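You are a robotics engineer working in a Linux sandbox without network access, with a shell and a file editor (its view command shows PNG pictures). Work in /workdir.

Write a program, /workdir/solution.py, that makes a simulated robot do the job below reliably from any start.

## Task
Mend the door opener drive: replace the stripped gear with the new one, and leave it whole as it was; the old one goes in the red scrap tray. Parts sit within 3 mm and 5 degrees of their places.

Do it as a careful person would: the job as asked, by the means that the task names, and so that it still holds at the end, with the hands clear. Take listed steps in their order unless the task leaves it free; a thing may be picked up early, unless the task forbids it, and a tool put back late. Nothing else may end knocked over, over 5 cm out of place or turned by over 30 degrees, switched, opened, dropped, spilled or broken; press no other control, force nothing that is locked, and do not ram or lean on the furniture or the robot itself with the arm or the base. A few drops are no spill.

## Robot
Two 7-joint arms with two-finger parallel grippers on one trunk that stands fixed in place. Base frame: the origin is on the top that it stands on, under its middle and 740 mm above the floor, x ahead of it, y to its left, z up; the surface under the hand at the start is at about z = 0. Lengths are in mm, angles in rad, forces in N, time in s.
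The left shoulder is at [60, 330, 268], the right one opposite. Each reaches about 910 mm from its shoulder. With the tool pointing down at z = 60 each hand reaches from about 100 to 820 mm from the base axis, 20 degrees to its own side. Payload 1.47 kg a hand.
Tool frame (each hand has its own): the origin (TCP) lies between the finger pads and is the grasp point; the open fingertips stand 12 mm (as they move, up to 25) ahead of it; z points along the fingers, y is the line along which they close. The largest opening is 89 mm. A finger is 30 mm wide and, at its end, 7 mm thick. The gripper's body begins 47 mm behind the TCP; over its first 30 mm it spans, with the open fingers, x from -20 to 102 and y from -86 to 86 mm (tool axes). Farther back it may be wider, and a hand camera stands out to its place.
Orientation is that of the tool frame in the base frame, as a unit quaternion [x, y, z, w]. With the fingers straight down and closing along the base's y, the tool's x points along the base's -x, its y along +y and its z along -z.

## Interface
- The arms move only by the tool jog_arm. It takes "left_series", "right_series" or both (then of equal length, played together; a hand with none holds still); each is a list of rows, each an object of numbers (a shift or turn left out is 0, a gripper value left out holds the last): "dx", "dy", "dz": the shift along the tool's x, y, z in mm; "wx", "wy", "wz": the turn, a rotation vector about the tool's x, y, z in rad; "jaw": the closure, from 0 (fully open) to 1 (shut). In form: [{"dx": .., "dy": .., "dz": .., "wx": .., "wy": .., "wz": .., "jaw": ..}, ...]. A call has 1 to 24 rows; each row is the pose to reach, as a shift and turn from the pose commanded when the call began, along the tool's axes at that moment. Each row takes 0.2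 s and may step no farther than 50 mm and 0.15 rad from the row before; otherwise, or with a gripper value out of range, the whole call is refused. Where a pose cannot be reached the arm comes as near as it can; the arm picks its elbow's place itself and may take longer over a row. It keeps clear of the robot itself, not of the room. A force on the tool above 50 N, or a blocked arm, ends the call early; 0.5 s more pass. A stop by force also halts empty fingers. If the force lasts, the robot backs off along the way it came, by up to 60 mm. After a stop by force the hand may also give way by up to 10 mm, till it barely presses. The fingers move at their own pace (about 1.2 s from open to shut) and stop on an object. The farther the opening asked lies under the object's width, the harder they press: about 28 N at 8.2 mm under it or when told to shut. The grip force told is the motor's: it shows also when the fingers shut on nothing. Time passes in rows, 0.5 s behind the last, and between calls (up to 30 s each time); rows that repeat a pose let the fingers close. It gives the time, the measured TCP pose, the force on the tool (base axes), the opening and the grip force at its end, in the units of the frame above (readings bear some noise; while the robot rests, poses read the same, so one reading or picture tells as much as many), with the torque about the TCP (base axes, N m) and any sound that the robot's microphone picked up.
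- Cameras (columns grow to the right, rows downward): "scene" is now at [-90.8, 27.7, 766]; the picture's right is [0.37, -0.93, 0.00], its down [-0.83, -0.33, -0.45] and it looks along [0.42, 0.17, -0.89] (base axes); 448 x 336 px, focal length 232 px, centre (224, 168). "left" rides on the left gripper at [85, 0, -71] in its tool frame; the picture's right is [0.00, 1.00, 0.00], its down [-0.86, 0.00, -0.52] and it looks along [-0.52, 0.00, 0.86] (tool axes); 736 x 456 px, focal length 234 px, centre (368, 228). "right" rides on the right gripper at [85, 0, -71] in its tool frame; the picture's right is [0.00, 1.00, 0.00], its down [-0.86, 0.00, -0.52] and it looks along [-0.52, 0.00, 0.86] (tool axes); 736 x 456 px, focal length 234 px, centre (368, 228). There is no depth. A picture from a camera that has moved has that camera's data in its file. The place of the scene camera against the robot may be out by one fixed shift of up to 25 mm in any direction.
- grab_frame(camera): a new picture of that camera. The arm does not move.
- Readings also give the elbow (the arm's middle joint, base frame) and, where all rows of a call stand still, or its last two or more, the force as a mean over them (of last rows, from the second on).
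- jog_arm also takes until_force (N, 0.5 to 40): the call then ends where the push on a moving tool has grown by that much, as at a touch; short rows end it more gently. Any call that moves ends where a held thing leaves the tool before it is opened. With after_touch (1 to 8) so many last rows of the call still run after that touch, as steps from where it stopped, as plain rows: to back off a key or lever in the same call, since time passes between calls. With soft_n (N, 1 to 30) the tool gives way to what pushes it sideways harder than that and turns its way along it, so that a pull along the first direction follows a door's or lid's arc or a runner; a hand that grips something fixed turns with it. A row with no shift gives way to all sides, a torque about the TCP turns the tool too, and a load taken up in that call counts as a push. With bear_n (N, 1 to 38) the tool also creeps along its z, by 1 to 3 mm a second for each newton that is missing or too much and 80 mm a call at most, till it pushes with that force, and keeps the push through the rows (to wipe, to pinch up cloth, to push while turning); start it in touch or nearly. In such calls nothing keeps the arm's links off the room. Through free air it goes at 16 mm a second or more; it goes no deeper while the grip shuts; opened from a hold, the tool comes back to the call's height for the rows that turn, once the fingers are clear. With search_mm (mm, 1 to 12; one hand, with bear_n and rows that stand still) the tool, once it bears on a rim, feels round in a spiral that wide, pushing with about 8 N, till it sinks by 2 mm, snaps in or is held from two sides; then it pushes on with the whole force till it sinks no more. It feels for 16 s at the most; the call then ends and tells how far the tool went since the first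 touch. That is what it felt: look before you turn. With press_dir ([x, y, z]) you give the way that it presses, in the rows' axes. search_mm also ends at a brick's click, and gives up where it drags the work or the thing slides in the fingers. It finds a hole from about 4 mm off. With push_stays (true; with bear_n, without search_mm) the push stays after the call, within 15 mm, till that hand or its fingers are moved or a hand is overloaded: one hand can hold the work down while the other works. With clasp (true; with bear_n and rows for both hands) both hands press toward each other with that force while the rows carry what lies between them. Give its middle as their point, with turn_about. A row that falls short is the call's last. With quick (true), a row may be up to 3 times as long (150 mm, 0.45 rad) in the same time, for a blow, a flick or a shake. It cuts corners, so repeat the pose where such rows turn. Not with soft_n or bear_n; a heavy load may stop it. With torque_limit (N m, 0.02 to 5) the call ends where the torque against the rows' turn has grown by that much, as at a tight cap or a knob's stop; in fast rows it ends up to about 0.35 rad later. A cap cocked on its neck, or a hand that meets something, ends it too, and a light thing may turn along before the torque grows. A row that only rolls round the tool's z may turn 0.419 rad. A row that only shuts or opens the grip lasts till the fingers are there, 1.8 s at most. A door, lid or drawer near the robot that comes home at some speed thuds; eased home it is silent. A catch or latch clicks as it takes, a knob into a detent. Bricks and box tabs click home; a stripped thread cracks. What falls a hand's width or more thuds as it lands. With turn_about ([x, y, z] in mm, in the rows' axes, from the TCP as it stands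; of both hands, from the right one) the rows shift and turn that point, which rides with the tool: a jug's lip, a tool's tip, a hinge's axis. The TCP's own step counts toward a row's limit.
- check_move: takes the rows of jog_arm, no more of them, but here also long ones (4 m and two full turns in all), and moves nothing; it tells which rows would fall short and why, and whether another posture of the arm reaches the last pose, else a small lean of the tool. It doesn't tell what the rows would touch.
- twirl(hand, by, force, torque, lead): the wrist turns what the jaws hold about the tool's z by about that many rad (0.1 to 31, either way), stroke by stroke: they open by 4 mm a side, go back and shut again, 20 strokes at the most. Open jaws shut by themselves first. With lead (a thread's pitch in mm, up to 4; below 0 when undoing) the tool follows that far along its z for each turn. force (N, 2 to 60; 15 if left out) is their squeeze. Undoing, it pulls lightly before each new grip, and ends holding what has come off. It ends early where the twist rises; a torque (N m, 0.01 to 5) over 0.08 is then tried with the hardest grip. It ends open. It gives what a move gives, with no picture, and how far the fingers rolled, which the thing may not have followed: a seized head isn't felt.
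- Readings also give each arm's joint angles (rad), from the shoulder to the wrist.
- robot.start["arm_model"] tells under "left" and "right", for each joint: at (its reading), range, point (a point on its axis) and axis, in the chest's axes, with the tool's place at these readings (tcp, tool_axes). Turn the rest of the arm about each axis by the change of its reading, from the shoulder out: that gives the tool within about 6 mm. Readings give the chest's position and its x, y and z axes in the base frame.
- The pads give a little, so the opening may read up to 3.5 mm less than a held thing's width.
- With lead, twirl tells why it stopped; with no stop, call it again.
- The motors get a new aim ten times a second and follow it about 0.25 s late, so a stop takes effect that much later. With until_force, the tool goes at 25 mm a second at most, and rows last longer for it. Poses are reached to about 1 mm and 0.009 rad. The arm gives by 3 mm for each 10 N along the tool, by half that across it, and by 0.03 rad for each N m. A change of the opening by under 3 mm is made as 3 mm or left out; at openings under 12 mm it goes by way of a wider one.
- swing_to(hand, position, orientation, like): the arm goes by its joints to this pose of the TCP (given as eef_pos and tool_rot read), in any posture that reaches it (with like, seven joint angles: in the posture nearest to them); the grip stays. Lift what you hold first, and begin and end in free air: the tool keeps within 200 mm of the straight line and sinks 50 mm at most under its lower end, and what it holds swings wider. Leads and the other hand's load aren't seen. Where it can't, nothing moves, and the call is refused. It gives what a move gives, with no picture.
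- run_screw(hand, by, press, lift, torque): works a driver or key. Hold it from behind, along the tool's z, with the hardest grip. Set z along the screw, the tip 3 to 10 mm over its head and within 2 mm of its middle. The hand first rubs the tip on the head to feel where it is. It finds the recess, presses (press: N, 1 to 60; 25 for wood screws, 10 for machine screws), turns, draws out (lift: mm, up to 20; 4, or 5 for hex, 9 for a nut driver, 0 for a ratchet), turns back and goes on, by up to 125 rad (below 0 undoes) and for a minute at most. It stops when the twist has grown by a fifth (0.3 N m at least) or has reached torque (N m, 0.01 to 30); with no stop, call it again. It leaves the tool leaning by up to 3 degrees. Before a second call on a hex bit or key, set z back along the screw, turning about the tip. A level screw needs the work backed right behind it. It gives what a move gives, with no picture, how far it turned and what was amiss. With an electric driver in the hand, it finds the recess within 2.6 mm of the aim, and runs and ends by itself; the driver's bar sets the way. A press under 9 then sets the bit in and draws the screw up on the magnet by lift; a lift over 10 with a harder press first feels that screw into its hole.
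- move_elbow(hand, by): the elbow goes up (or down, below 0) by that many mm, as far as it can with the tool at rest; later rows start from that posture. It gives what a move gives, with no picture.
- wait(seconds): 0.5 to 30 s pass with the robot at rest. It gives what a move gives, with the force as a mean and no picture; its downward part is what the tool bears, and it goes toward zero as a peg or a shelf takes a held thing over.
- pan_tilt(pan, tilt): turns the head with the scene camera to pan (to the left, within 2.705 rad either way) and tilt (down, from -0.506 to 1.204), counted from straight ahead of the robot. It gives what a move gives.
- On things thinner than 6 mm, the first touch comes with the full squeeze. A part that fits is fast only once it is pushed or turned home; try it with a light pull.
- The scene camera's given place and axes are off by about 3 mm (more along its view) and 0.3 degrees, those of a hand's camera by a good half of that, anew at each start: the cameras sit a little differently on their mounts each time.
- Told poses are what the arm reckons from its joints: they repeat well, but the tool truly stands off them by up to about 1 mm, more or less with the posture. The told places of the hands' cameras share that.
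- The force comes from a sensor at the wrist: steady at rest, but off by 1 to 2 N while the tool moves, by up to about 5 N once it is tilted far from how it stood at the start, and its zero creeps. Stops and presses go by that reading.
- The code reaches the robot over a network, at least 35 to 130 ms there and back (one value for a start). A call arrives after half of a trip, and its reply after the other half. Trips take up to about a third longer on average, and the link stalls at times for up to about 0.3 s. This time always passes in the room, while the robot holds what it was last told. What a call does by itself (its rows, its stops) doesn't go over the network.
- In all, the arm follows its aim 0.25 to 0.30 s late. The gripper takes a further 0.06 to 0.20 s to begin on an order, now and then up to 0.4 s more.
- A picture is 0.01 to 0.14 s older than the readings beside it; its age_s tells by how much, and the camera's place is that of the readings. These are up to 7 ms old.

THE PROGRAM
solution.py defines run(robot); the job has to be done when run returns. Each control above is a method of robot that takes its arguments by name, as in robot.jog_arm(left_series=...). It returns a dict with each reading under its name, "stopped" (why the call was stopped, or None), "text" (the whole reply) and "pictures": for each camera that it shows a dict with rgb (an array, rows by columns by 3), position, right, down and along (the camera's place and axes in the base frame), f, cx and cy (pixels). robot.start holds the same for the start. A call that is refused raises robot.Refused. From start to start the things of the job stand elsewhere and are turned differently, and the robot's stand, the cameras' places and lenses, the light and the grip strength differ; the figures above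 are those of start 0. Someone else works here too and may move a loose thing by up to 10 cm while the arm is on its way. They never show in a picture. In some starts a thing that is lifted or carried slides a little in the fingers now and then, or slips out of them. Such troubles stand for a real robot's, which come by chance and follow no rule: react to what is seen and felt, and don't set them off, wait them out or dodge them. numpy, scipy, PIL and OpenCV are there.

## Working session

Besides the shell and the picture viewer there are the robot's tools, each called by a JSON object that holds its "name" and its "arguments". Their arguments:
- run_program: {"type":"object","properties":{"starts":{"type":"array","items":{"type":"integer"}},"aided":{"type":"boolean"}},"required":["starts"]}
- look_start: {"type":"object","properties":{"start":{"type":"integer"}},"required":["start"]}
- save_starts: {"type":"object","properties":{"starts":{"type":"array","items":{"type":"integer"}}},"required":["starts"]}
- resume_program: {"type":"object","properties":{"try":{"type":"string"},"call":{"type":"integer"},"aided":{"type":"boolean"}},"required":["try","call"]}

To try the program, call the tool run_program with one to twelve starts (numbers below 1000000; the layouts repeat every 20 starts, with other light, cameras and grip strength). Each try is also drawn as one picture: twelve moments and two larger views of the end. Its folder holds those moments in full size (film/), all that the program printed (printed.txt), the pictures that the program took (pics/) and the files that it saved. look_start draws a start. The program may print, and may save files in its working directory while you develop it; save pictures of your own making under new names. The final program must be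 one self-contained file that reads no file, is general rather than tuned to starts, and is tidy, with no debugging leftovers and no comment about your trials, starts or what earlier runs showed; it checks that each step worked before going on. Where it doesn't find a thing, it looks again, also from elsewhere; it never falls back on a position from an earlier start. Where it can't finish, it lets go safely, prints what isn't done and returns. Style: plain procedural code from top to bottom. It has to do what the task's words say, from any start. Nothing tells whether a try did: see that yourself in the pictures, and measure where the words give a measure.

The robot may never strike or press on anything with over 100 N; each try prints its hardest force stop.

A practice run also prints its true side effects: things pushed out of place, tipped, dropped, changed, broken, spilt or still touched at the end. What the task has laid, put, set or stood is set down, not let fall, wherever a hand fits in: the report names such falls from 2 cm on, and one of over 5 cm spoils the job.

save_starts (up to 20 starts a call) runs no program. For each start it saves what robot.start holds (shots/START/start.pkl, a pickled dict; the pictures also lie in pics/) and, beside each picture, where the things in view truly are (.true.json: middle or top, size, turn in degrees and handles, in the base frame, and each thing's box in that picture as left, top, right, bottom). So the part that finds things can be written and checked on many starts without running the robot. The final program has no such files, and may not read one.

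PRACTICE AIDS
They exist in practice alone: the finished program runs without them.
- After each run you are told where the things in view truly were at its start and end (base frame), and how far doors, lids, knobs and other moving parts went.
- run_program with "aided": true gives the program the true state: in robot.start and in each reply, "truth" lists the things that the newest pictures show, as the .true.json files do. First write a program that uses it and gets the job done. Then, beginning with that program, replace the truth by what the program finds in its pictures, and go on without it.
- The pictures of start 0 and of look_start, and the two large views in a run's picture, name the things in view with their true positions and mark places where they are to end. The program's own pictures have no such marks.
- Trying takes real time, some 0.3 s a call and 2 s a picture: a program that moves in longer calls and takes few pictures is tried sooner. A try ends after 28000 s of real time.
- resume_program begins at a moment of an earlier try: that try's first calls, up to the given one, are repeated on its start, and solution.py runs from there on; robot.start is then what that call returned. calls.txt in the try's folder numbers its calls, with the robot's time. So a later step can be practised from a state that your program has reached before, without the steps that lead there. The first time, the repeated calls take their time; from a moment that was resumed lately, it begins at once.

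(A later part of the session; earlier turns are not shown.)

View /workdir/tmp/all_scene_0.png

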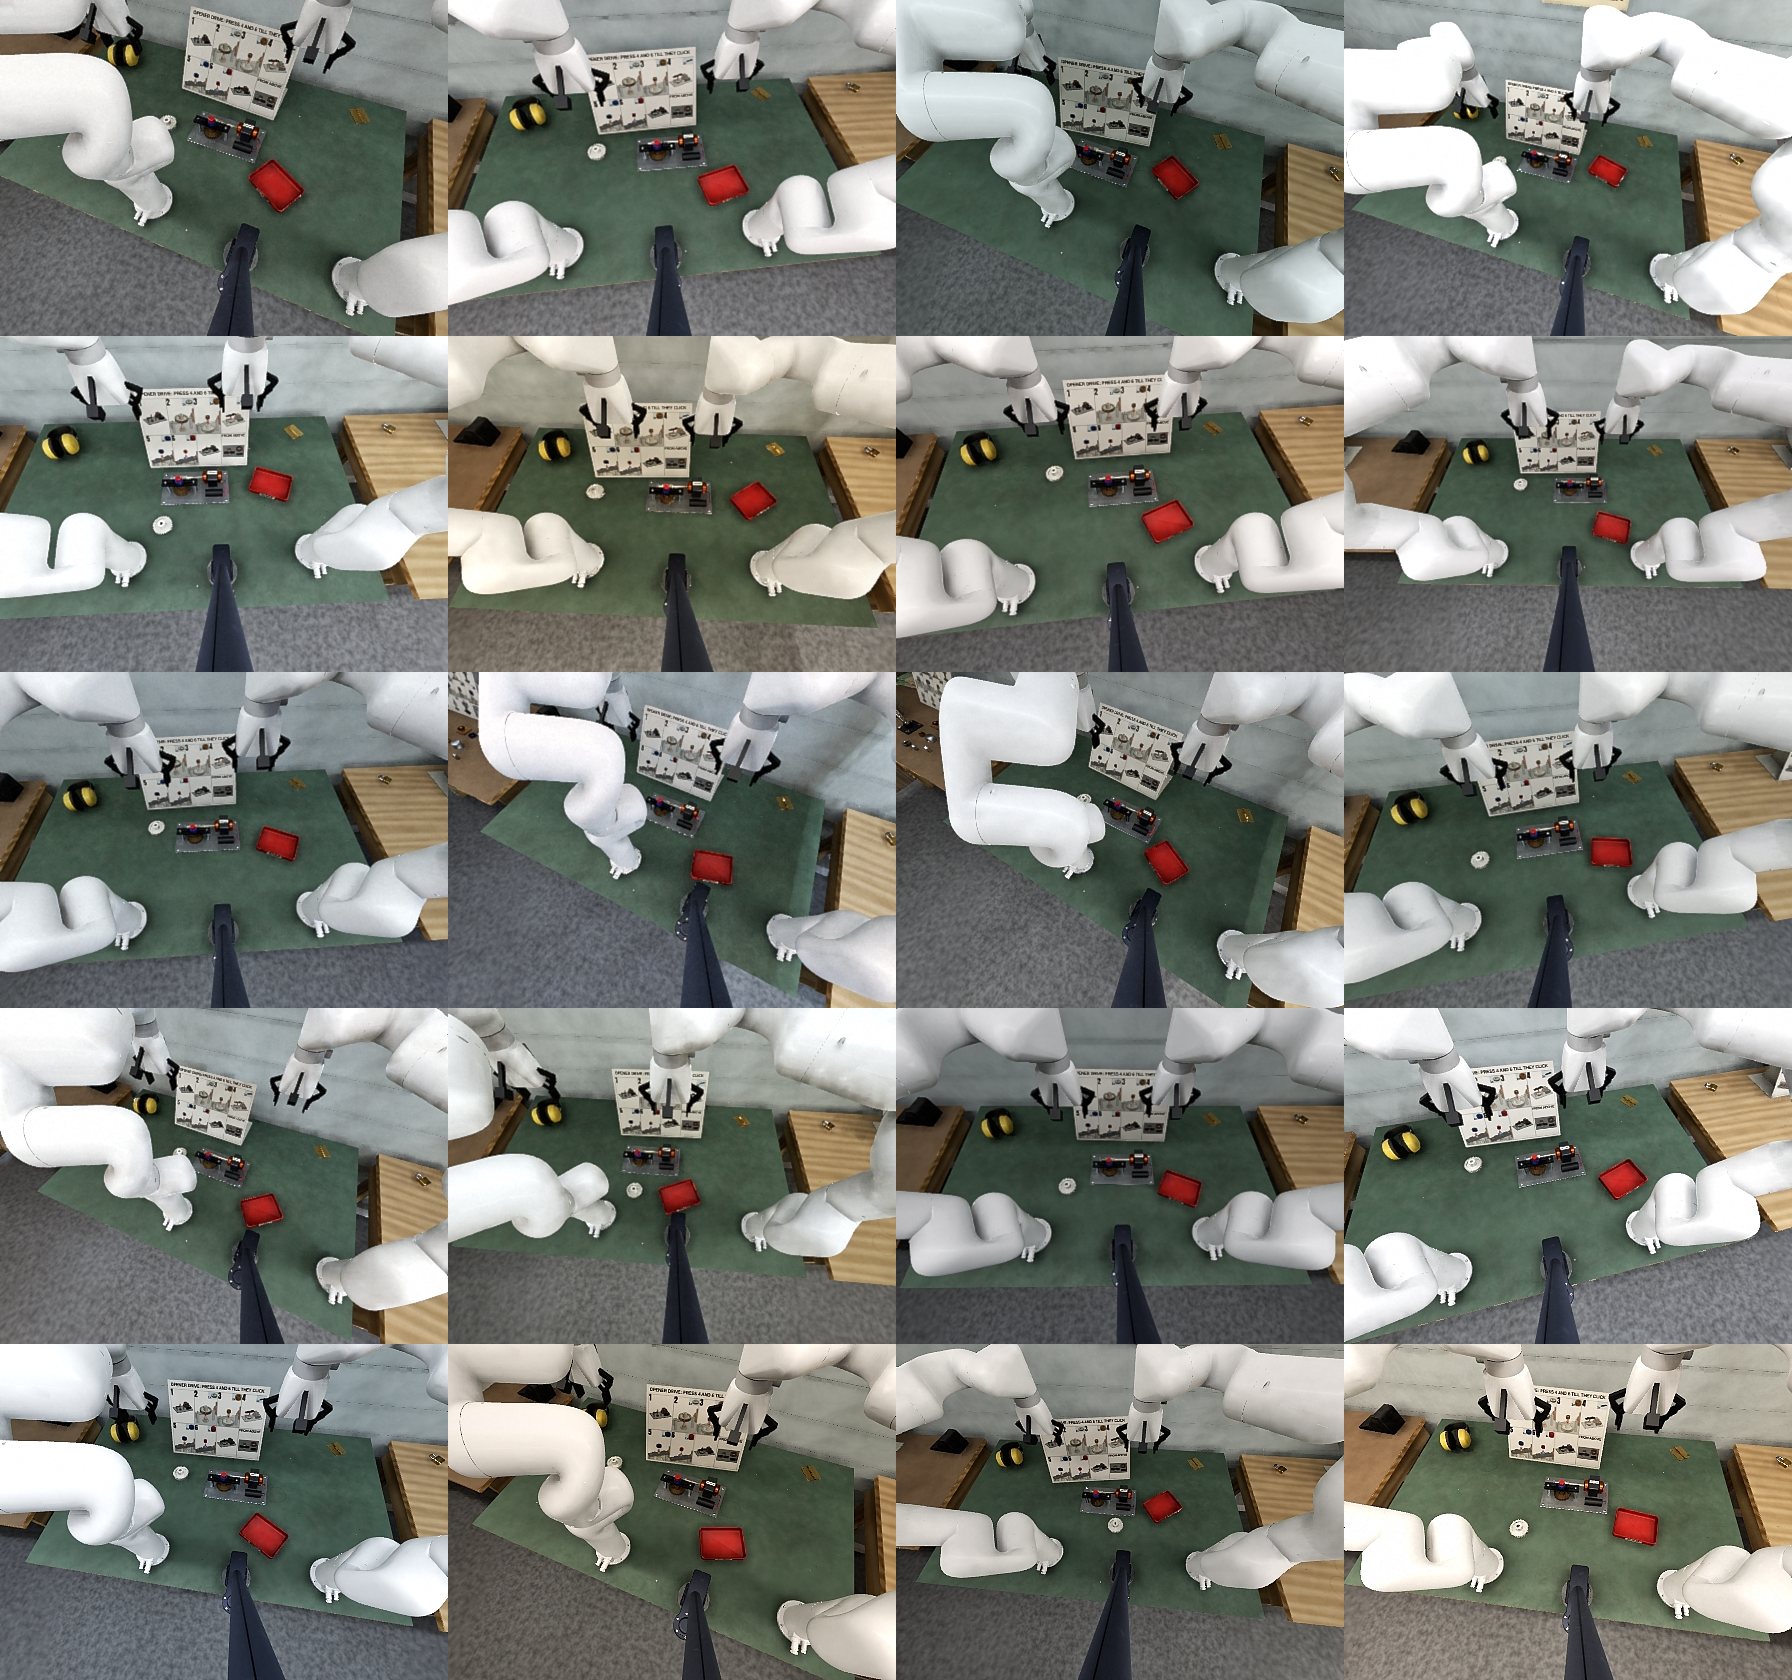

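View /workdir/tmp/all_left_0.png

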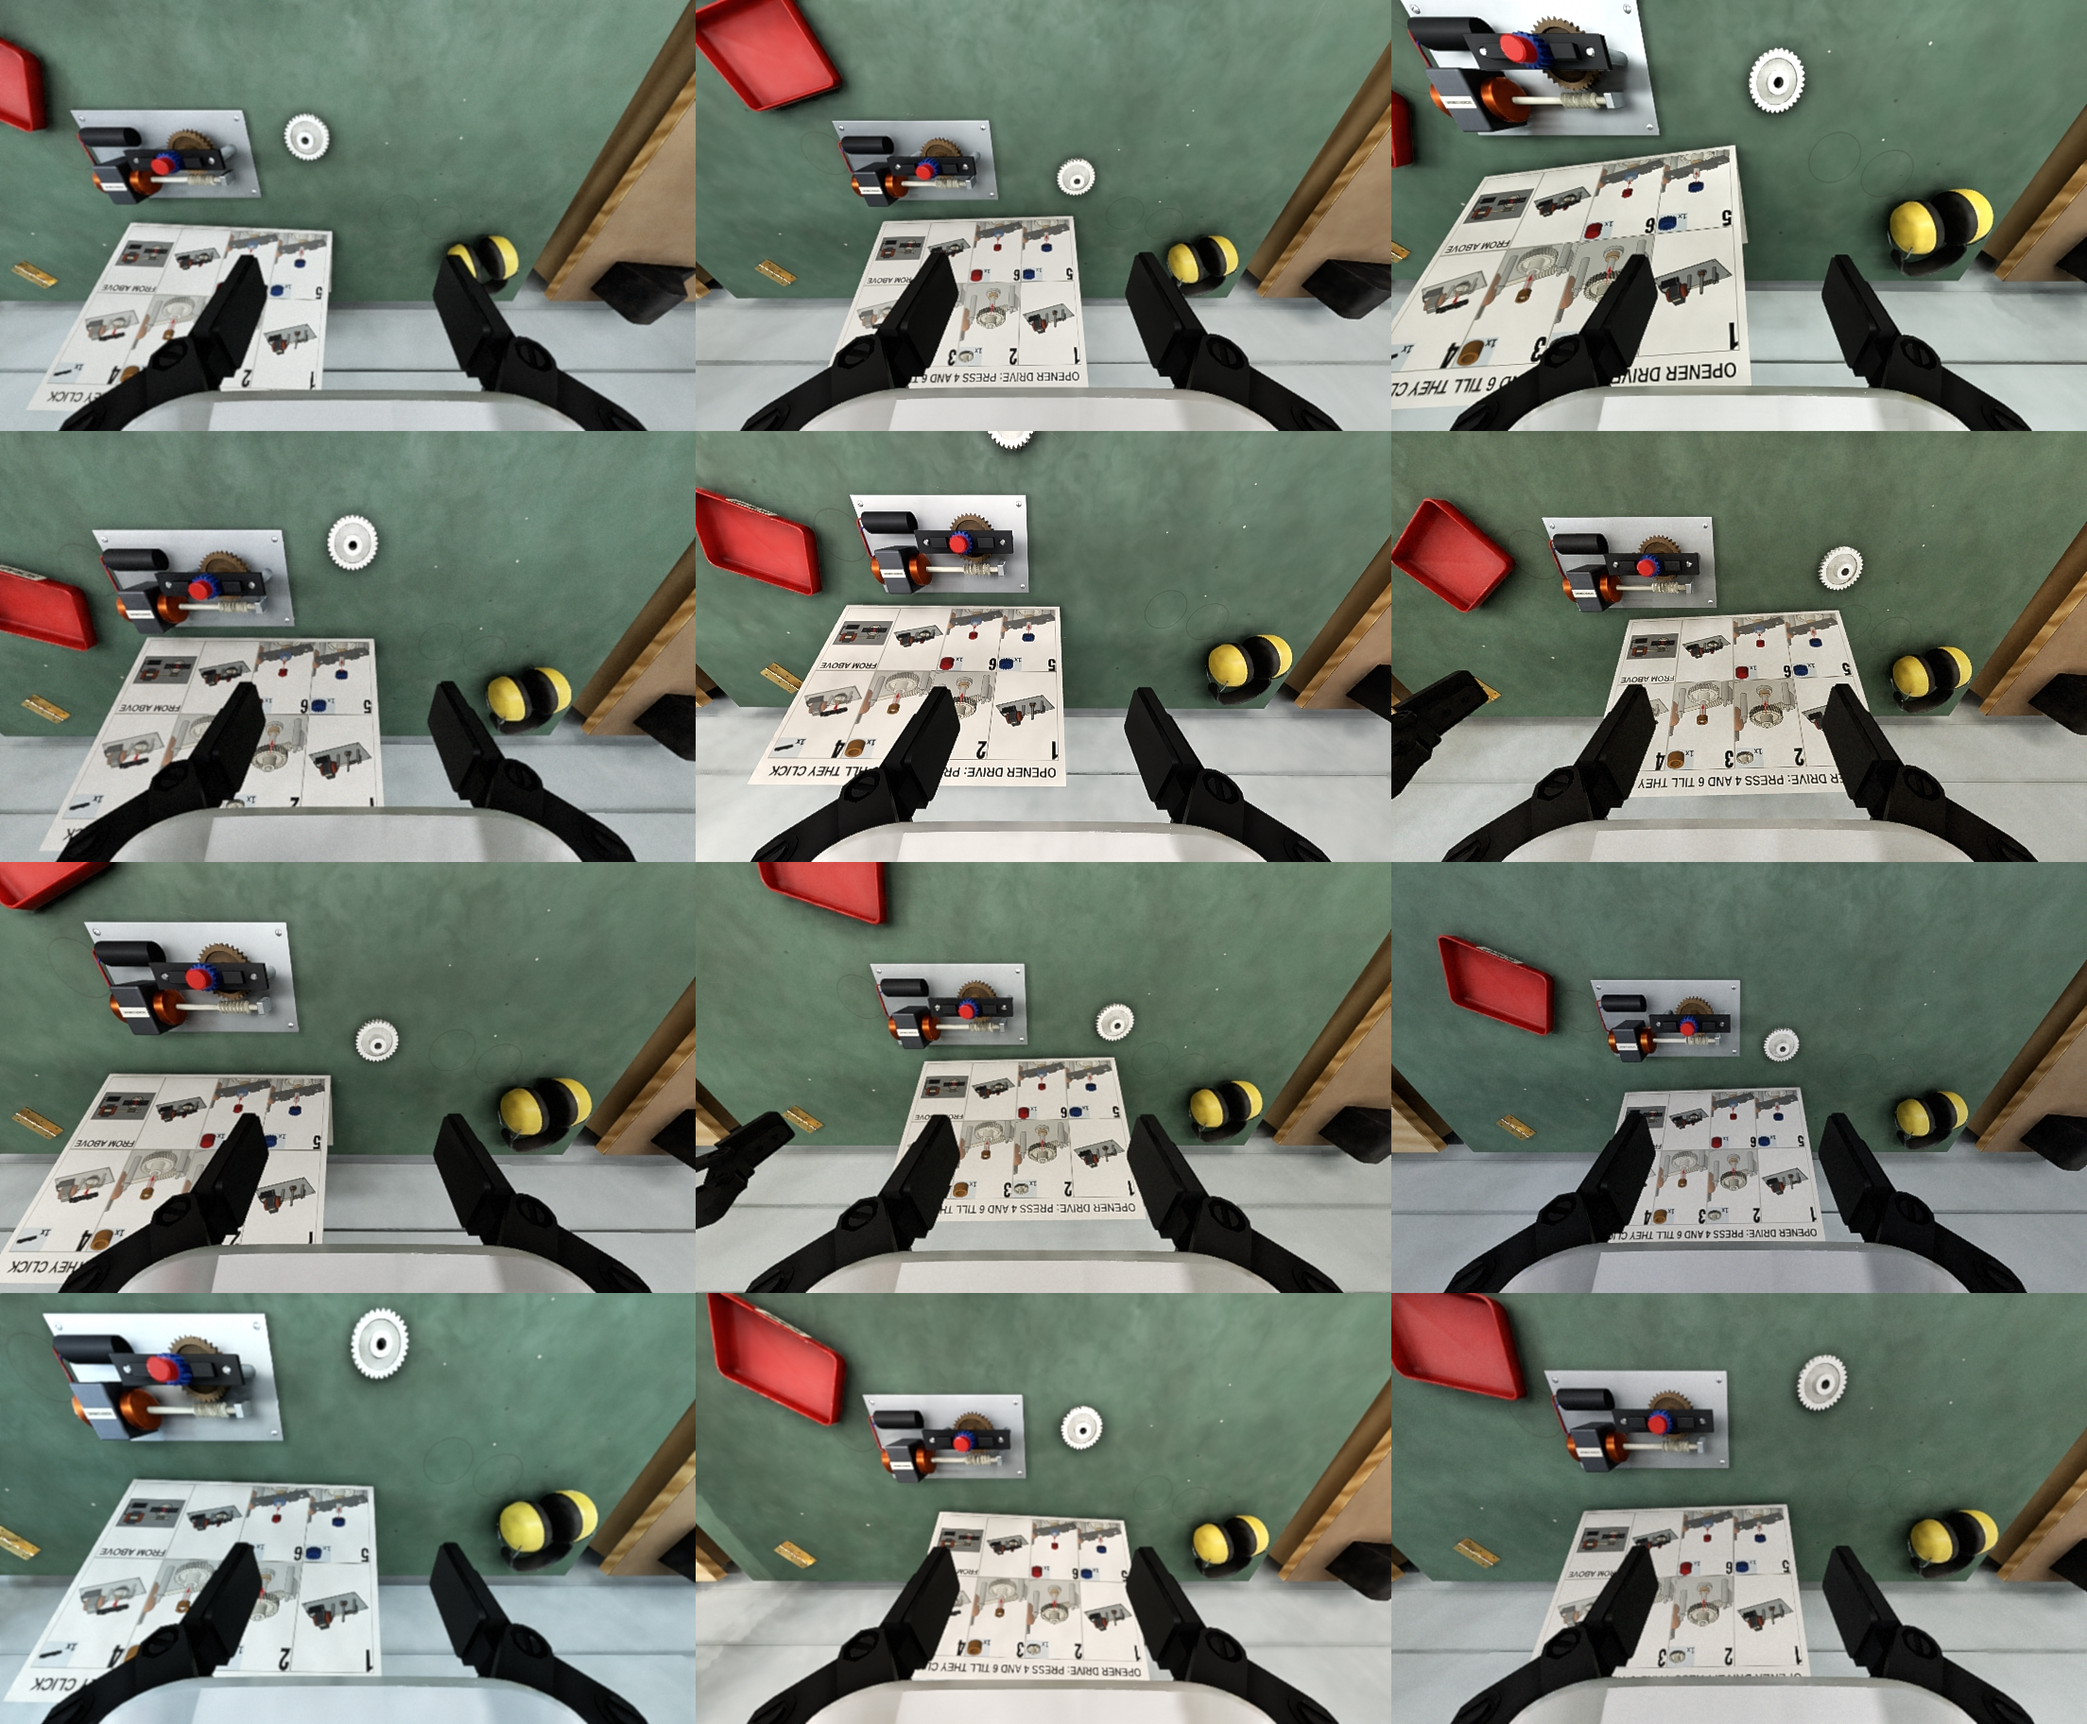

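```bash
cd /workdir; cat > lib.py <<'EOF'
import numpy as np, cv2, pickle
from scipy.spatial.transform import Rotation as Rot

S = {}
DOWN = np.diag([-1.0, 1.0, -1.0])

def ori(yaw=0.0, pitch=0.0, roll=0.0):
    # degrees; pitch>0 points the fingers forward (+x)
    return (Rot.from_euler('z', yaw, degrees=True) * Rot.from_euler('y', -pitch, degrees=True) * Rot.from_euler('x', roll, degrees=True)).as_matrix() @ DOWN

def pose(h):
    r = S['last']
    return np.array(r[h + '_eef_pos'], float), Rot.from_quat(r[h + '_tool_rot']).as_matrix()

def note(r):
    S['last'] = r
    return r

def rows_to(p0, R0, p, R, step=45.0, turn=0.13):
    d = R0.T @ (np.array(p, float) - p0)
    w = Rot.from_matrix(R0.T @ R).as_rotvec()
    n = int(max(1, np.ceil(np.linalg.norm(d) / step), np.ceil(np.linalg.norm(w) / turn)))
    return [dict(dx=float(d[0]*k/n), dy=float(d[1]*k/n), dz=float(d[2]*k/n), wx=float(w[0]*k/n), wy=float(w[1]*k/n), wz=float(w[2]*k/n)) for k in range(1, n+1)]

def move(h, p, R=None, jaw=None, step=45.0, **kw):
    robot = S['robot']
    for _ in range(5):
        p0, R0 = pose(h)
        rows = rows_to(p0, R0, p, R0 if R is None else R, step)
        if jaw is not None:
            for q in rows: q['jaw'] = jaw
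        r = note(robot.jog_arm(**{h + '_series': rows[:24]}, **kw))
        if len(rows) <= 24 or r['stopped']: break
    if r['stopped']: print('STOPPED', r['stopped'])
    return r

def snap(cam, name):
    r = S['robot'].grab_frame(camera=cam)
    pic = r['pictures'][cam]
    pickle.dump(dict(pic=pic, last={k: v for k, v in S['last'].items() if k != 'pictures'}), open(name + '.pkl', 'wb'))
    cv2.imwrite(name + '.png', pic['rgb'][:, :, ::-1])
    return pic

def truth(r):
    t = r.get('truth')
    if isinstance(t, dict): t = t.get('things', t)
    return {x['name']: x for x in t}
EOF
cat > e1.py <<'EOF'
def run(robot):
    S['robot'] = robot; note(robot.start)
    print(robot.start.get('truth'))
    T = truth(robot.start)
    c = np.array(T['red shaft cap']['centre']); c[2] = 0
    lf = np.array(T['leaflet']['centre'])
    h = 'left'
    r = move(h, c + [0, 0, 250], ori(0)); print(r['text']); print(r.keys(), r['pictures'].keys())
    snap(h, 'a0')
    r = move(h, c + [40, 0, 150], ori(0)); print(pose(h)[0]); snap(h, 'a1')
    r = move(h, c + [0, 0, 135], ori(0)); print(pose(h)[0]); snap(h, 'a2')
    r = move(h, c + [0, 0, 150], ori(60)); print(pose(h)[0]); snap(h, 'a3')
    r = move(h, c + [0, 0, 150], ori(-60)); print(pose(h)[0]); snap(h, 'a4')
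    r = move(h, c + [0, 0, 150], ori(-90)); print(pose(h)[0]); snap(h, 'a5')
    r = move(h, c + [-80, 0, 150], ori(0)); print(pose(h)[0]); snap(h, 'a6')
    r = move(h, c + [-80, 0, 60], ori(0)); print(pose(h)[0]); snap(h, 'a7')
    r = move(h, c + [-80, 0, 200], ori(0))
    for i, (dy, z, dx) in enumerate([(0, 230, -130), (110, 200, -70), (0, 200, -70), (-110, 200, -70), (110, 140, -120), (0, 140, -120)]):
        r = move(h, [lf[0] + dx, lf[1] + dy, z], ori(0, 0)); print(pose(h)[0]); snap(h, 'b%d' % i)
    move(h, c + [0, 0, 250], ori(0))
EOF
cat lib.py e1.py > solution.py
```

```text
(no output)
```

{"name": "run_program", "arguments": {"starts": [0], "aided": true}}

```text
start 0: the program ran to its end; ended at 30 s after 30 calls; force stops 0; side effects: none; picture: runs/002_start0/film.png
truly, at the start (base frame, mm): new gear middle [361.0, 436.0, 15.0], turned 72.0 degrees; blue limit pinion middle [380.0, 250.0, 82.0], turned -90.0 degrees; bearing bridge middle [380.0, 250.0, 75.0], turned -90.0 degrees; red shaft cap middle [380.0, 250.0, 97.0], turned -90.0 degrees; stripped gear middle [380.0, 250.0, 37.0], turned -90.0 degrees; scrap tray top [261.0, -35.0, 4.0], turned -121.0 degrees; red scrap tray middle [261.0, -35.0, 13.0], turned -121.0 degrees; leaflet middle [641.0, 255.0, 133.0], turned -93.0 degrees
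truly, at the end (base frame, mm): new gear middle [361.0, 436.0, 15.0], turned 72.0 degrees; blue limit pinion middle [380.0, 250.0, 82.0], turned -90.0 degrees; bearing bridge middle [380.0, 250.0, 75.0], turned -90.0 degrees; red shaft cap middle [380.0, 250.0, 97.0], turned -90.0 degrees; stripped gear middle [380.0, 250.0, 37.0], turned -90.0 degrees; scrap tray top [261.0, -35.0, 4.0], turned -121.0 degrees; leaflet middle [641.0, 255.0, 133.0], turned -93.0 degrees; red scrap tray middle [261.0, -35.0, 13.0], turned -121.0 degrees
2.0, 'tilt': 0, 'foot_top_z': [0.0, 30.0]}, {'name': 'blue limit pinion', 'centre': [380.0, 250.0, 82.0], 'size': [30.0, 30.0, 14.0], 'yaw': -90.0, 'tilt': 0, 'foot_top_z': [75.0, 89.0]}, {'name': 'bearing bridge', 'centre': [380.0, 250.0, 75.0], 'size': [136.0, 30.0, 20.0], 'yaw': -90.0, 'tilt': 0, 'foot_top_z': [65.0, 85.0]}, {'name': 'red shaft cap', 'centre': [380.0, 250.0, 97.0], 'size': [21.0, 21.0, 15.0], 'yaw': -90.0, 'tilt': 0, 'foot_top_z': [89.0, 104.0]}, {'name': 'stripped gear', 'centre': [380.0, 250.0, 37.0], 'size': [71.0, 71.0, 30.0], 'yaw': -90.0, 'tilt': 0, 'foot_top_z': [22.0, 52.0]}, {'name': 'scrap tray', 'top': [261.0, -35.0, 4.0], 'size': [154.0, 114.0], 'yaw': -121.0}, {'name': 'red scrap tray', 'centre': [261.0, -35.0, 13.0], 'size': [160.0, 120.0, 25.0], 'yaw': -121.0, 'tilt': 0, 'foot_top_z': [0.0, 25.0]}, {'name': 'leaflet', 'centre': [641.0, 255.0, 133.0], 'size': [420.0, 193.0, 265.0], 'yaw': -93.0, 'tilt': 0, 'foot_top_z': [0.0, 265.0]}]
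t: 1.8
left_eef_pos: [379.9, 249.4, 250.0]
left_tool_rot: [0.0, 1.0, 0.002, 0.0]
left_wrist_force: [0.5, 0.0, 0.1]
left_torque: [-0.01, 0.08, 0.0]
left_grip_width: 88.8
left_finger_force: 0.0
left_joint angles: [-0.677, -0.71, 0.744, 2.416, 0.469, 1.319, 2.948]
left_elbow: [-44.0, 201.1, 515.1]
right_eef_pos: [462.4, 6.5, 344.8]
right_tool_rot: [-0.001, 1.0, -0.001, 0.0]
right_wrist_force: [-0.1, 0.0, 0.0]
right_torque: [0.0, -0.02, -0.01]
right_grip_width: 88.8
right_finger_force: 0.0
right_joint angles: [0.552, 0.168, 0.164, 1.503, -0.028, 1.475, -2.426]
right_elbow: [141.1, -270.0, 548.1]
left joints allow a turn about the tool's z of: [6.283, -0.873]
chest position: [0.2, -0.1, 268.1]
chest axes: [[1.0, 0.0, 0.0], [0.0, 1.0, 0.0], [0.0, 0.0, 1.0]]
head pan, tilt: [0.38, 1.098]
dict_keys(['stopped', 'text', 't', 'left_eef_pos', 'left_tool_rot', 'left_wrist_force', 'left_torque', 'left_grip_width', 'left_finger_force', 'left_joint angles', 'left_elbow', 'right_eef_pos', 'right_tool_rot', 'right_wrist_force', 'right_torque', 'right_grip_width', 'right_finger_force', 'right_joint angles', 'right_elbow', "left joints allow a turn about the tool's z of", 'chest position', 'chest axes', 'head pan, tilt', 'truth', 'pictures']) dict_keys([])
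[419.7 250.1 149.6]
[380.3 250.4 135.5]
[380.  252.  146.7]
[380.2 249.9 150.4]
[379.9 249.8 149.9]
[299.4 250.6 149.7]
[300.2 249.3  60.3]
[510.4 254.5 230.9]
[571.8 364.5 200.6]
[571.1 256.7 199.3]
[570.7 144.1 200.6]
[521.  365.5 138.8]
[521.4 255.6 139.5]
```

```bash
cd /workdir; ls runs/002_start0 runs/002_start0/*/ | head -80; cat runs/002_start0/calls.txt | head -20; cat > mont.py <<'EOF'
import sys
from PIL import Image, ImageDraw
def mont(files, out, cols=2, scale=1.0, crop=None, rot=False):
    ims=[]
    for f in files:
        im=Image.open(f).convert('RGB')
        if crop: im=im.crop(crop)
        if rot: im=im.rotate(180)
        if scale!=1: im=im.resize((int(im.width*scale),int(im.height*scale)),Image.LANCZOS)
        ImageDraw.Draw(im).text((3,3),'/'.join(f.split('/')[-2:]),fill=(255,255,0))
        ims.append(im)
    w=max(i.width for i in ims);h=max(i.height for i in ims)
    rows=(len(ims)+cols-1)//cols
    M=Image.new('RGB',(w*cols,h*rows))
    for i,im in enumerate(ims): M.paste(im,((i%cols)*w,(i//cols)*h))
    M.save(out)
if __name__=='__main__':
    import argparse
    a=argparse.ArgumentParser(); a.add_argument('files',nargs='+'); a.add_argument('-o',default='tmp/m.png'); a.add_argument('-c',type=int,default=2); a.add_argument('-s',type=float,default=1); a.add_argument('--crop'); a.add_argument('-r',action='store_true')
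    x=a.parse_args(); mont(x.files,x.o,x.c,x.s,tuple(map(int,x.crop.split(','))) if x.crop else None,x.r)
EOF
python3 mont.py runs/002_start0/b?.png -o tmp/m1.png -r; python3 mont.py runs/002_start0/a[1-7].png -o tmp/m2.png -r
```

```text
runs/002_start0:
a0.pkl
a0.png
a1.pkl
a1.png
a2.pkl
a2.png
a3.pkl
a3.png
a4.pkl
a4.png
a5.pkl
a5.png
a6.pkl
a6.png
a7.pkl
a7.png
b0.pkl
b0.png
b1.pkl
b1.png
b2.pkl
b2.png
b3.pkl
b3.png
b4.pkl
b4.png
b5.pkl
b5.png
calls.txt
film
film.png
pics
printed.txt
solution.py

runs/002_start0/film/:
00_0s.png
01_0s.png
02_6s.png
03_6s.png
04_15s.png
05_15s.png
06_20s.png
07_20s.png
08_26s.png
09_26s.png
10_30s.png
11_30s.png

runs/002_start0/pics/:
000_left.json
000_left.png
000_right.json
000_right.png
000_scene.json
000_scene.png
002_left.json
002_left.png
004_left.json
004_left.png
006_left.json
006_left.png
009_left.json
009_left.png
011_left.json
011_left.png
013_left.json
013_left.png
016_left.json
016_left.png
018_left.json
018_left.png
022_left.json
022_left.png
024_left.json
024_left.png
026_left.json
026_left.png
029_left.json
1 1.8 s jog_arm
2 1.8 s grab_frame
3 3.0 s jog_arm
4 3.1 s grab_frame
5 3.9 s jog_arm
6 3.9 s grab_frame
7 6.1 s jog_arm
8 6.2 s grab_frame
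9 9.5 s jog_arm
10 9.6 s grab_frame
11 11.0 s jog_arm
12 11.0 s grab_frame
13 14.9 s jog_arm
14 14.9 s grab_frame
15 16.5 s jog_arm
16 16.6 s grab_frame
17 17.9 s jog_arm
18 20.3 s jog_arm
19 20.3 s grab_frame
20 22.3 s jog_arm
```

View /workdir/tmp/m1.png

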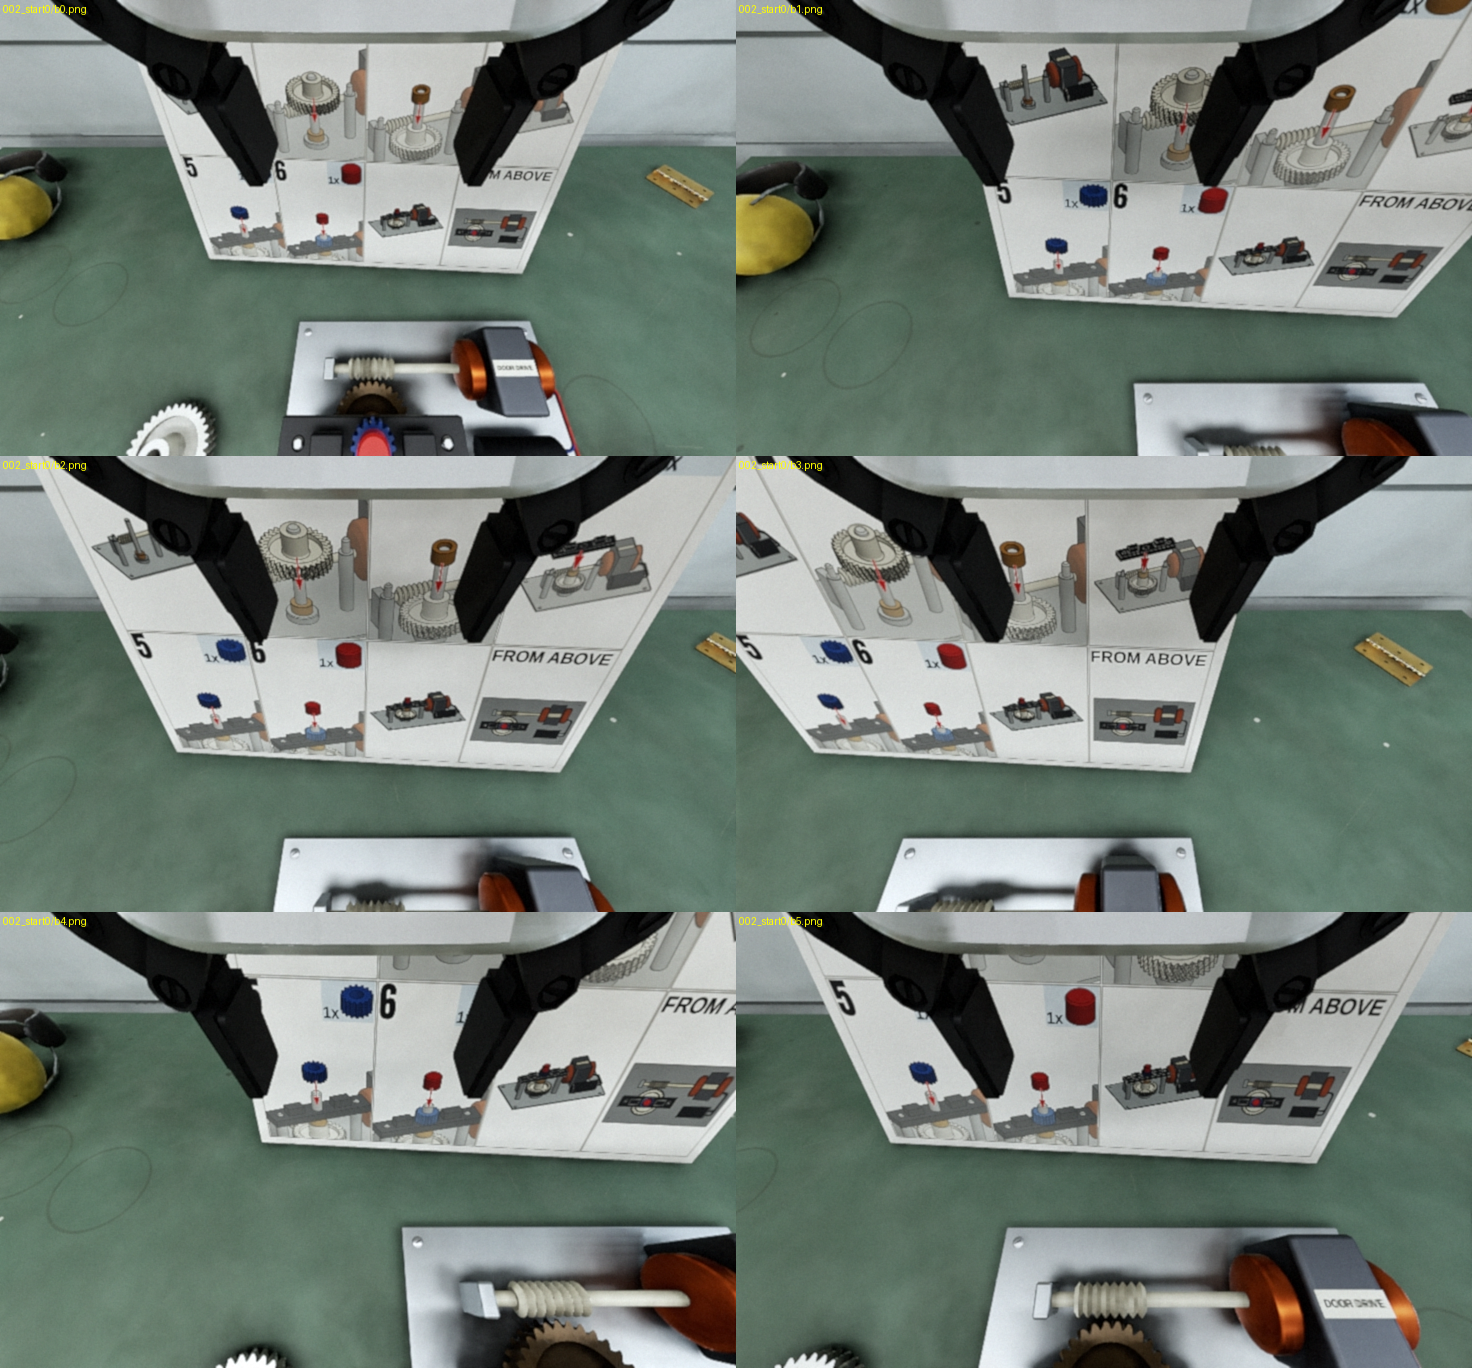

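View /workdir/tmp/m2.png

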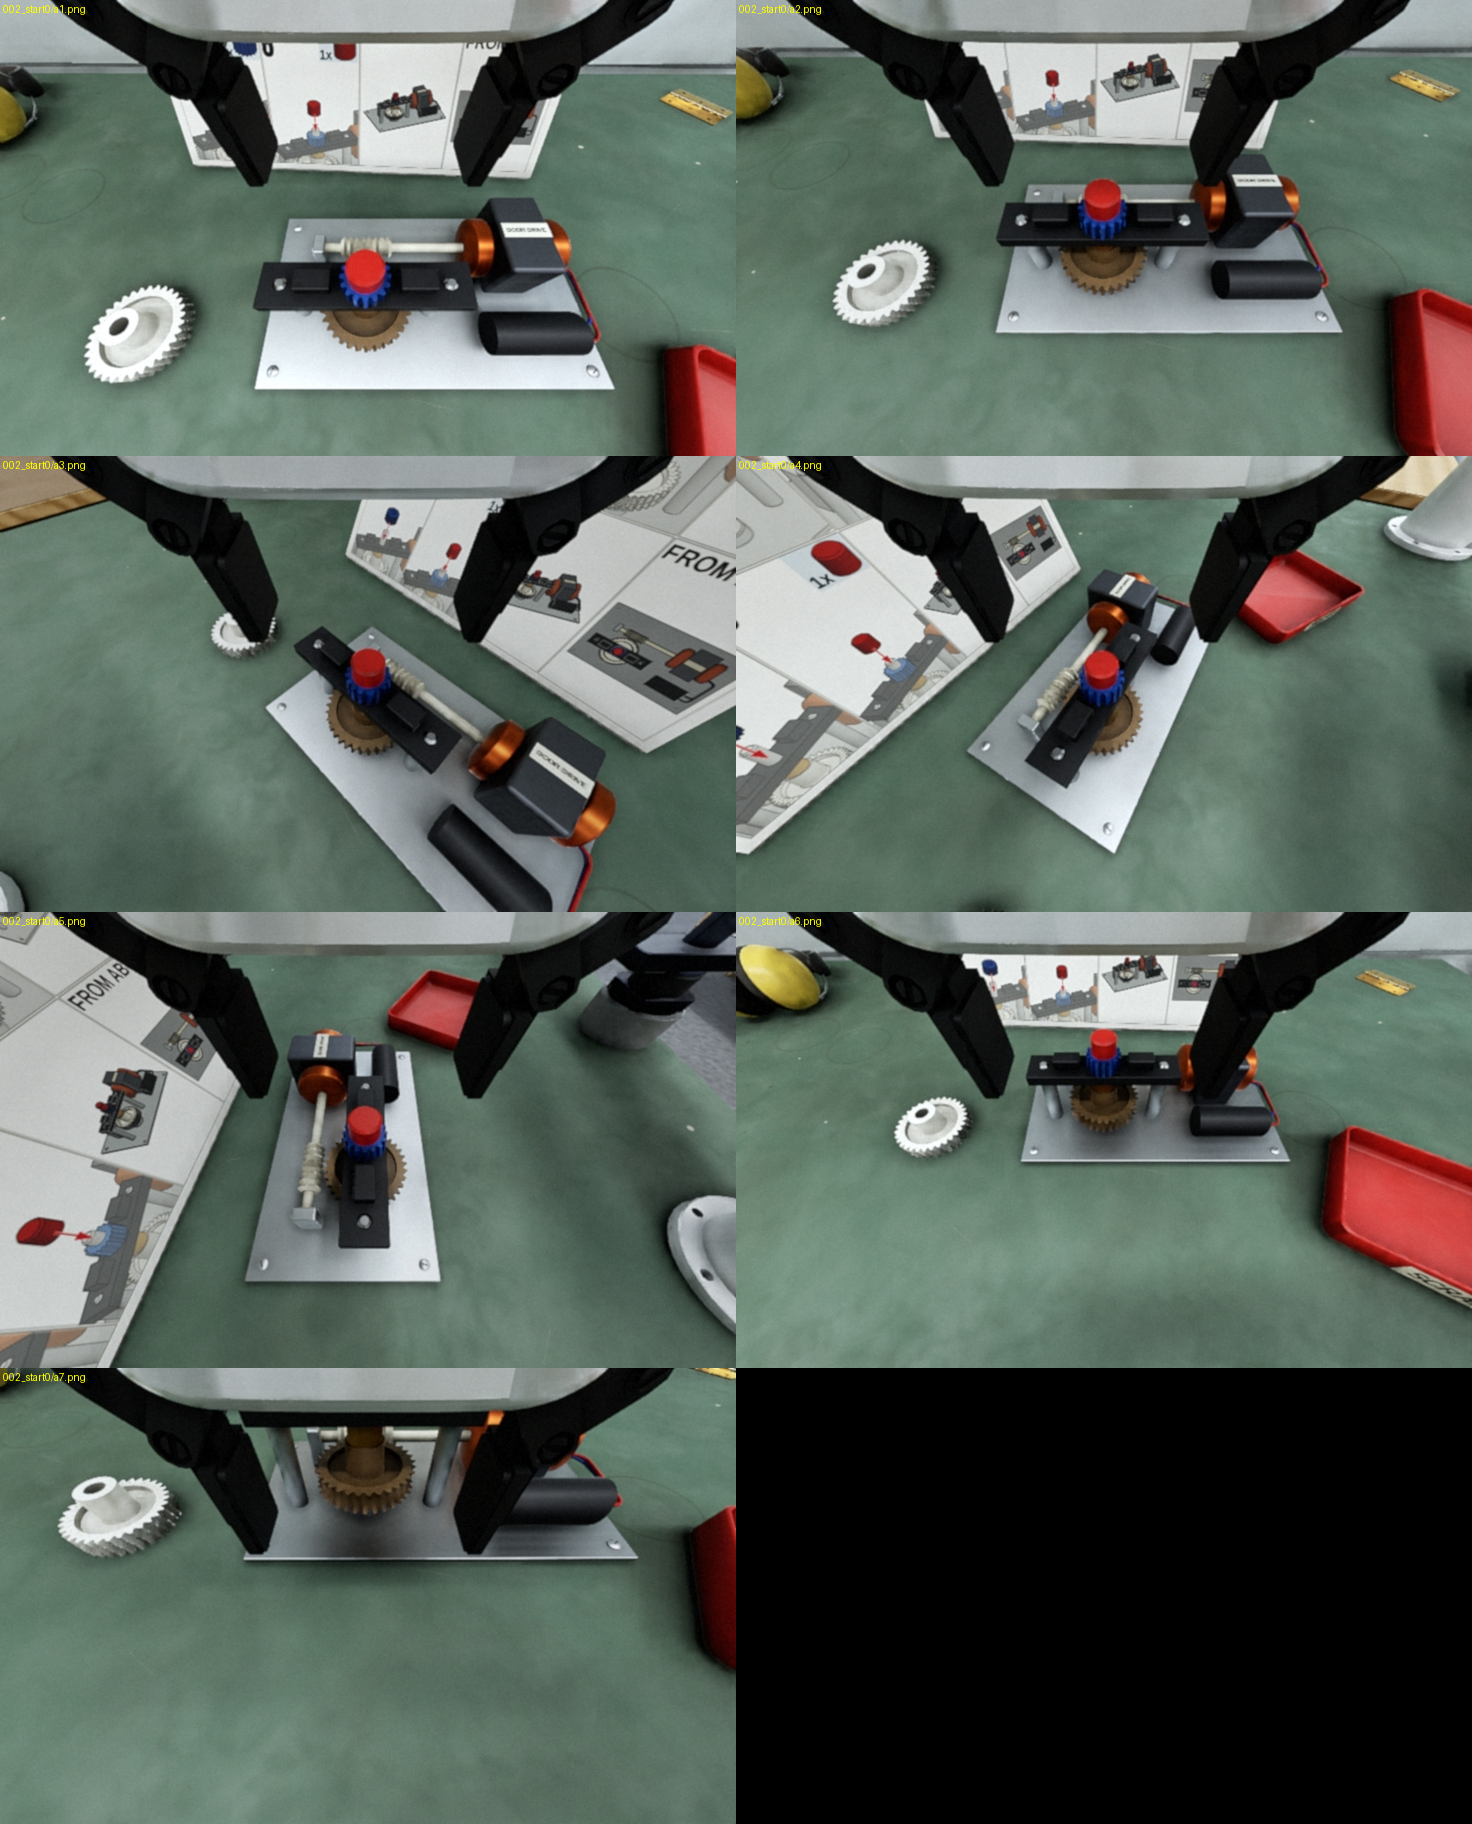

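```bash
cd /workdir; python3 - <<'EOF'
from PIL import Image
R='runs/002_start0/'
def cr(n,box,s):
    im=Image.open(R+n+'.png').rotate(180).crop(box); return im.resize((int(im.width*s),int(im.height*s)),Image.BICUBIC)
M=Image.new('RGB',(1600,1300))
M.paste(cr('a2',(250,165,490,310),3.3),(0,0))
M.paste(cr('a7',(250,30,490,175),3.3),(800,0))
M.paste(cr('b2',(240,40,480,200),3.3),(0,480))
M.paste(cr('a7',(40,90,200,210),4),(800,480))
M.paste(cr('b1',(250,40,390,130),3.3),(0,1010))
M.paste(cr('a6',(280,110,460,230),2.8),(800,965))
M.save('tmp/m.png')
EOF
```

```text
(no output)
```

View /workdir/tmp/m.png

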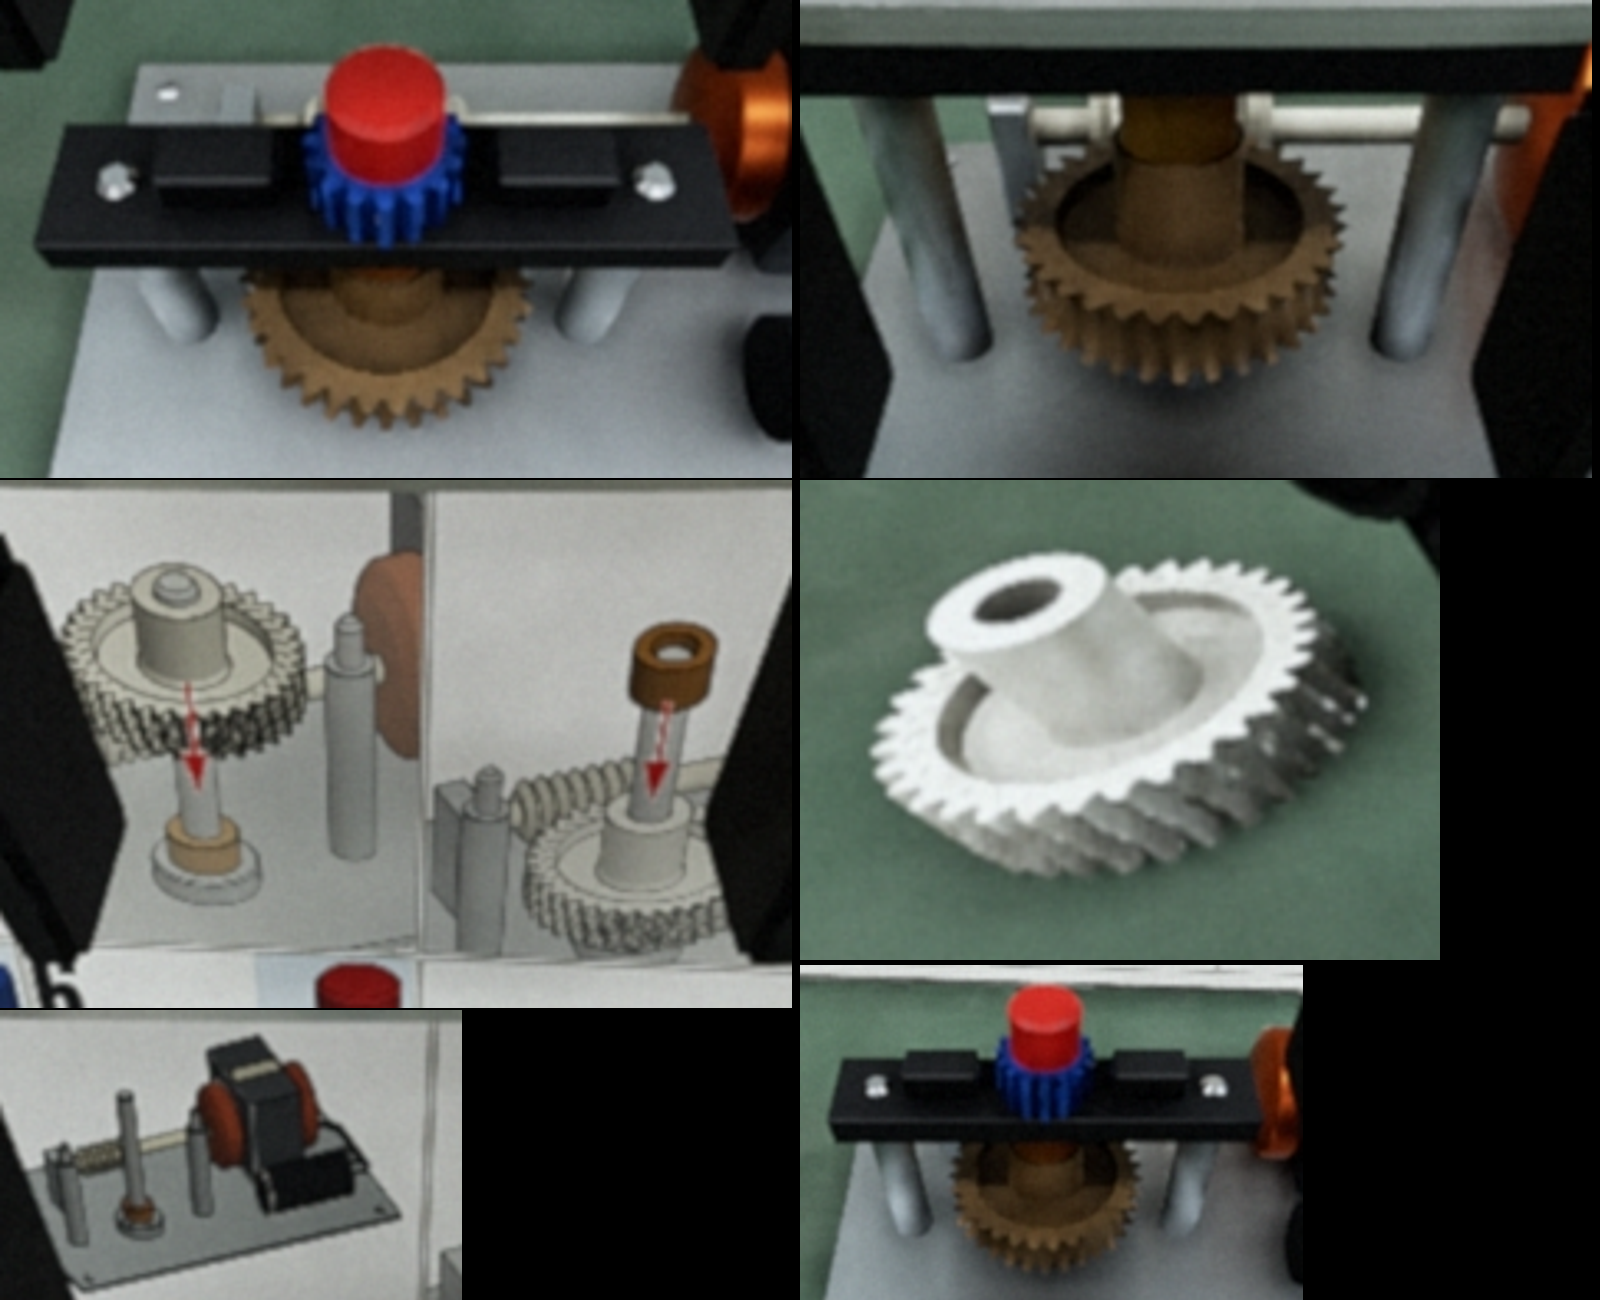

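```bash
cd /workdir; cat > e2.py <<'EOF'
def brief(r, tag=''):
    print(tag, 't', r['t'], r['left_eef_pos'], np.round(Rot.from_matrix(pose('left')[1] @ ori(-90).T).as_rotvec(), 4), 'F', r['left_wrist_force'], 'T', r['left_torque'], 'w', r['left_grip_width'], r['left_finger_force'], 'STOP:', r['stopped'], {k: v for k, v in r.items() if 'sound' in k or 'heard' in k})

def run(robot):
    S['robot'] = robot; note(robot.start)
    T = truth(robot.start)
    c = np.array(T['red shaft cap']['centre']); c[2] = 0
    h = 'left'; R = ori(-90)
    brief(move(h, c + [0, 0, 200], R))
    brief(move(h, c + [-130, 0, 100], R))
    for k in range(3):
        brief(move(h, c + [-130, 0, 100], R), 'again')
    for d in [0.2, 0.2, 0.2, 0.2, -0.3, -0.3, 1, -1]:
        brief(note(robot.jog_arm(left_series=[dict(dx=d, dy=d)])), 'step %s' % d)
    brief(note(robot.wait(seconds=1.0)), 'wait')
    for jaw in [0, 0.3, 0.5, 0.6, 0.7, 0.8, 1.0]:
        brief(move(h, c + [-130, 0, 35], R))
        brief(note(robot.jog_arm(left_series=[dict(jaw=jaw)])), 'jaw %s' % jaw)
        snap(h, 'j%d' % (jaw * 10))
        r = note(robot.jog_arm(left_series=[dict(dz=1.5 * k) for k in range(1, 21)], until_force=3))
        brief(r, 'touch')
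        if jaw == 0: print(r['text'])
        brief(note(robot.wait(seconds=0.5)), 'wait')
    brief(move(h, c + [-130, 0, 200], R, jaw=0))
EOF
cat lib.py e2.py > solution.py
```

```text
(no output)
```

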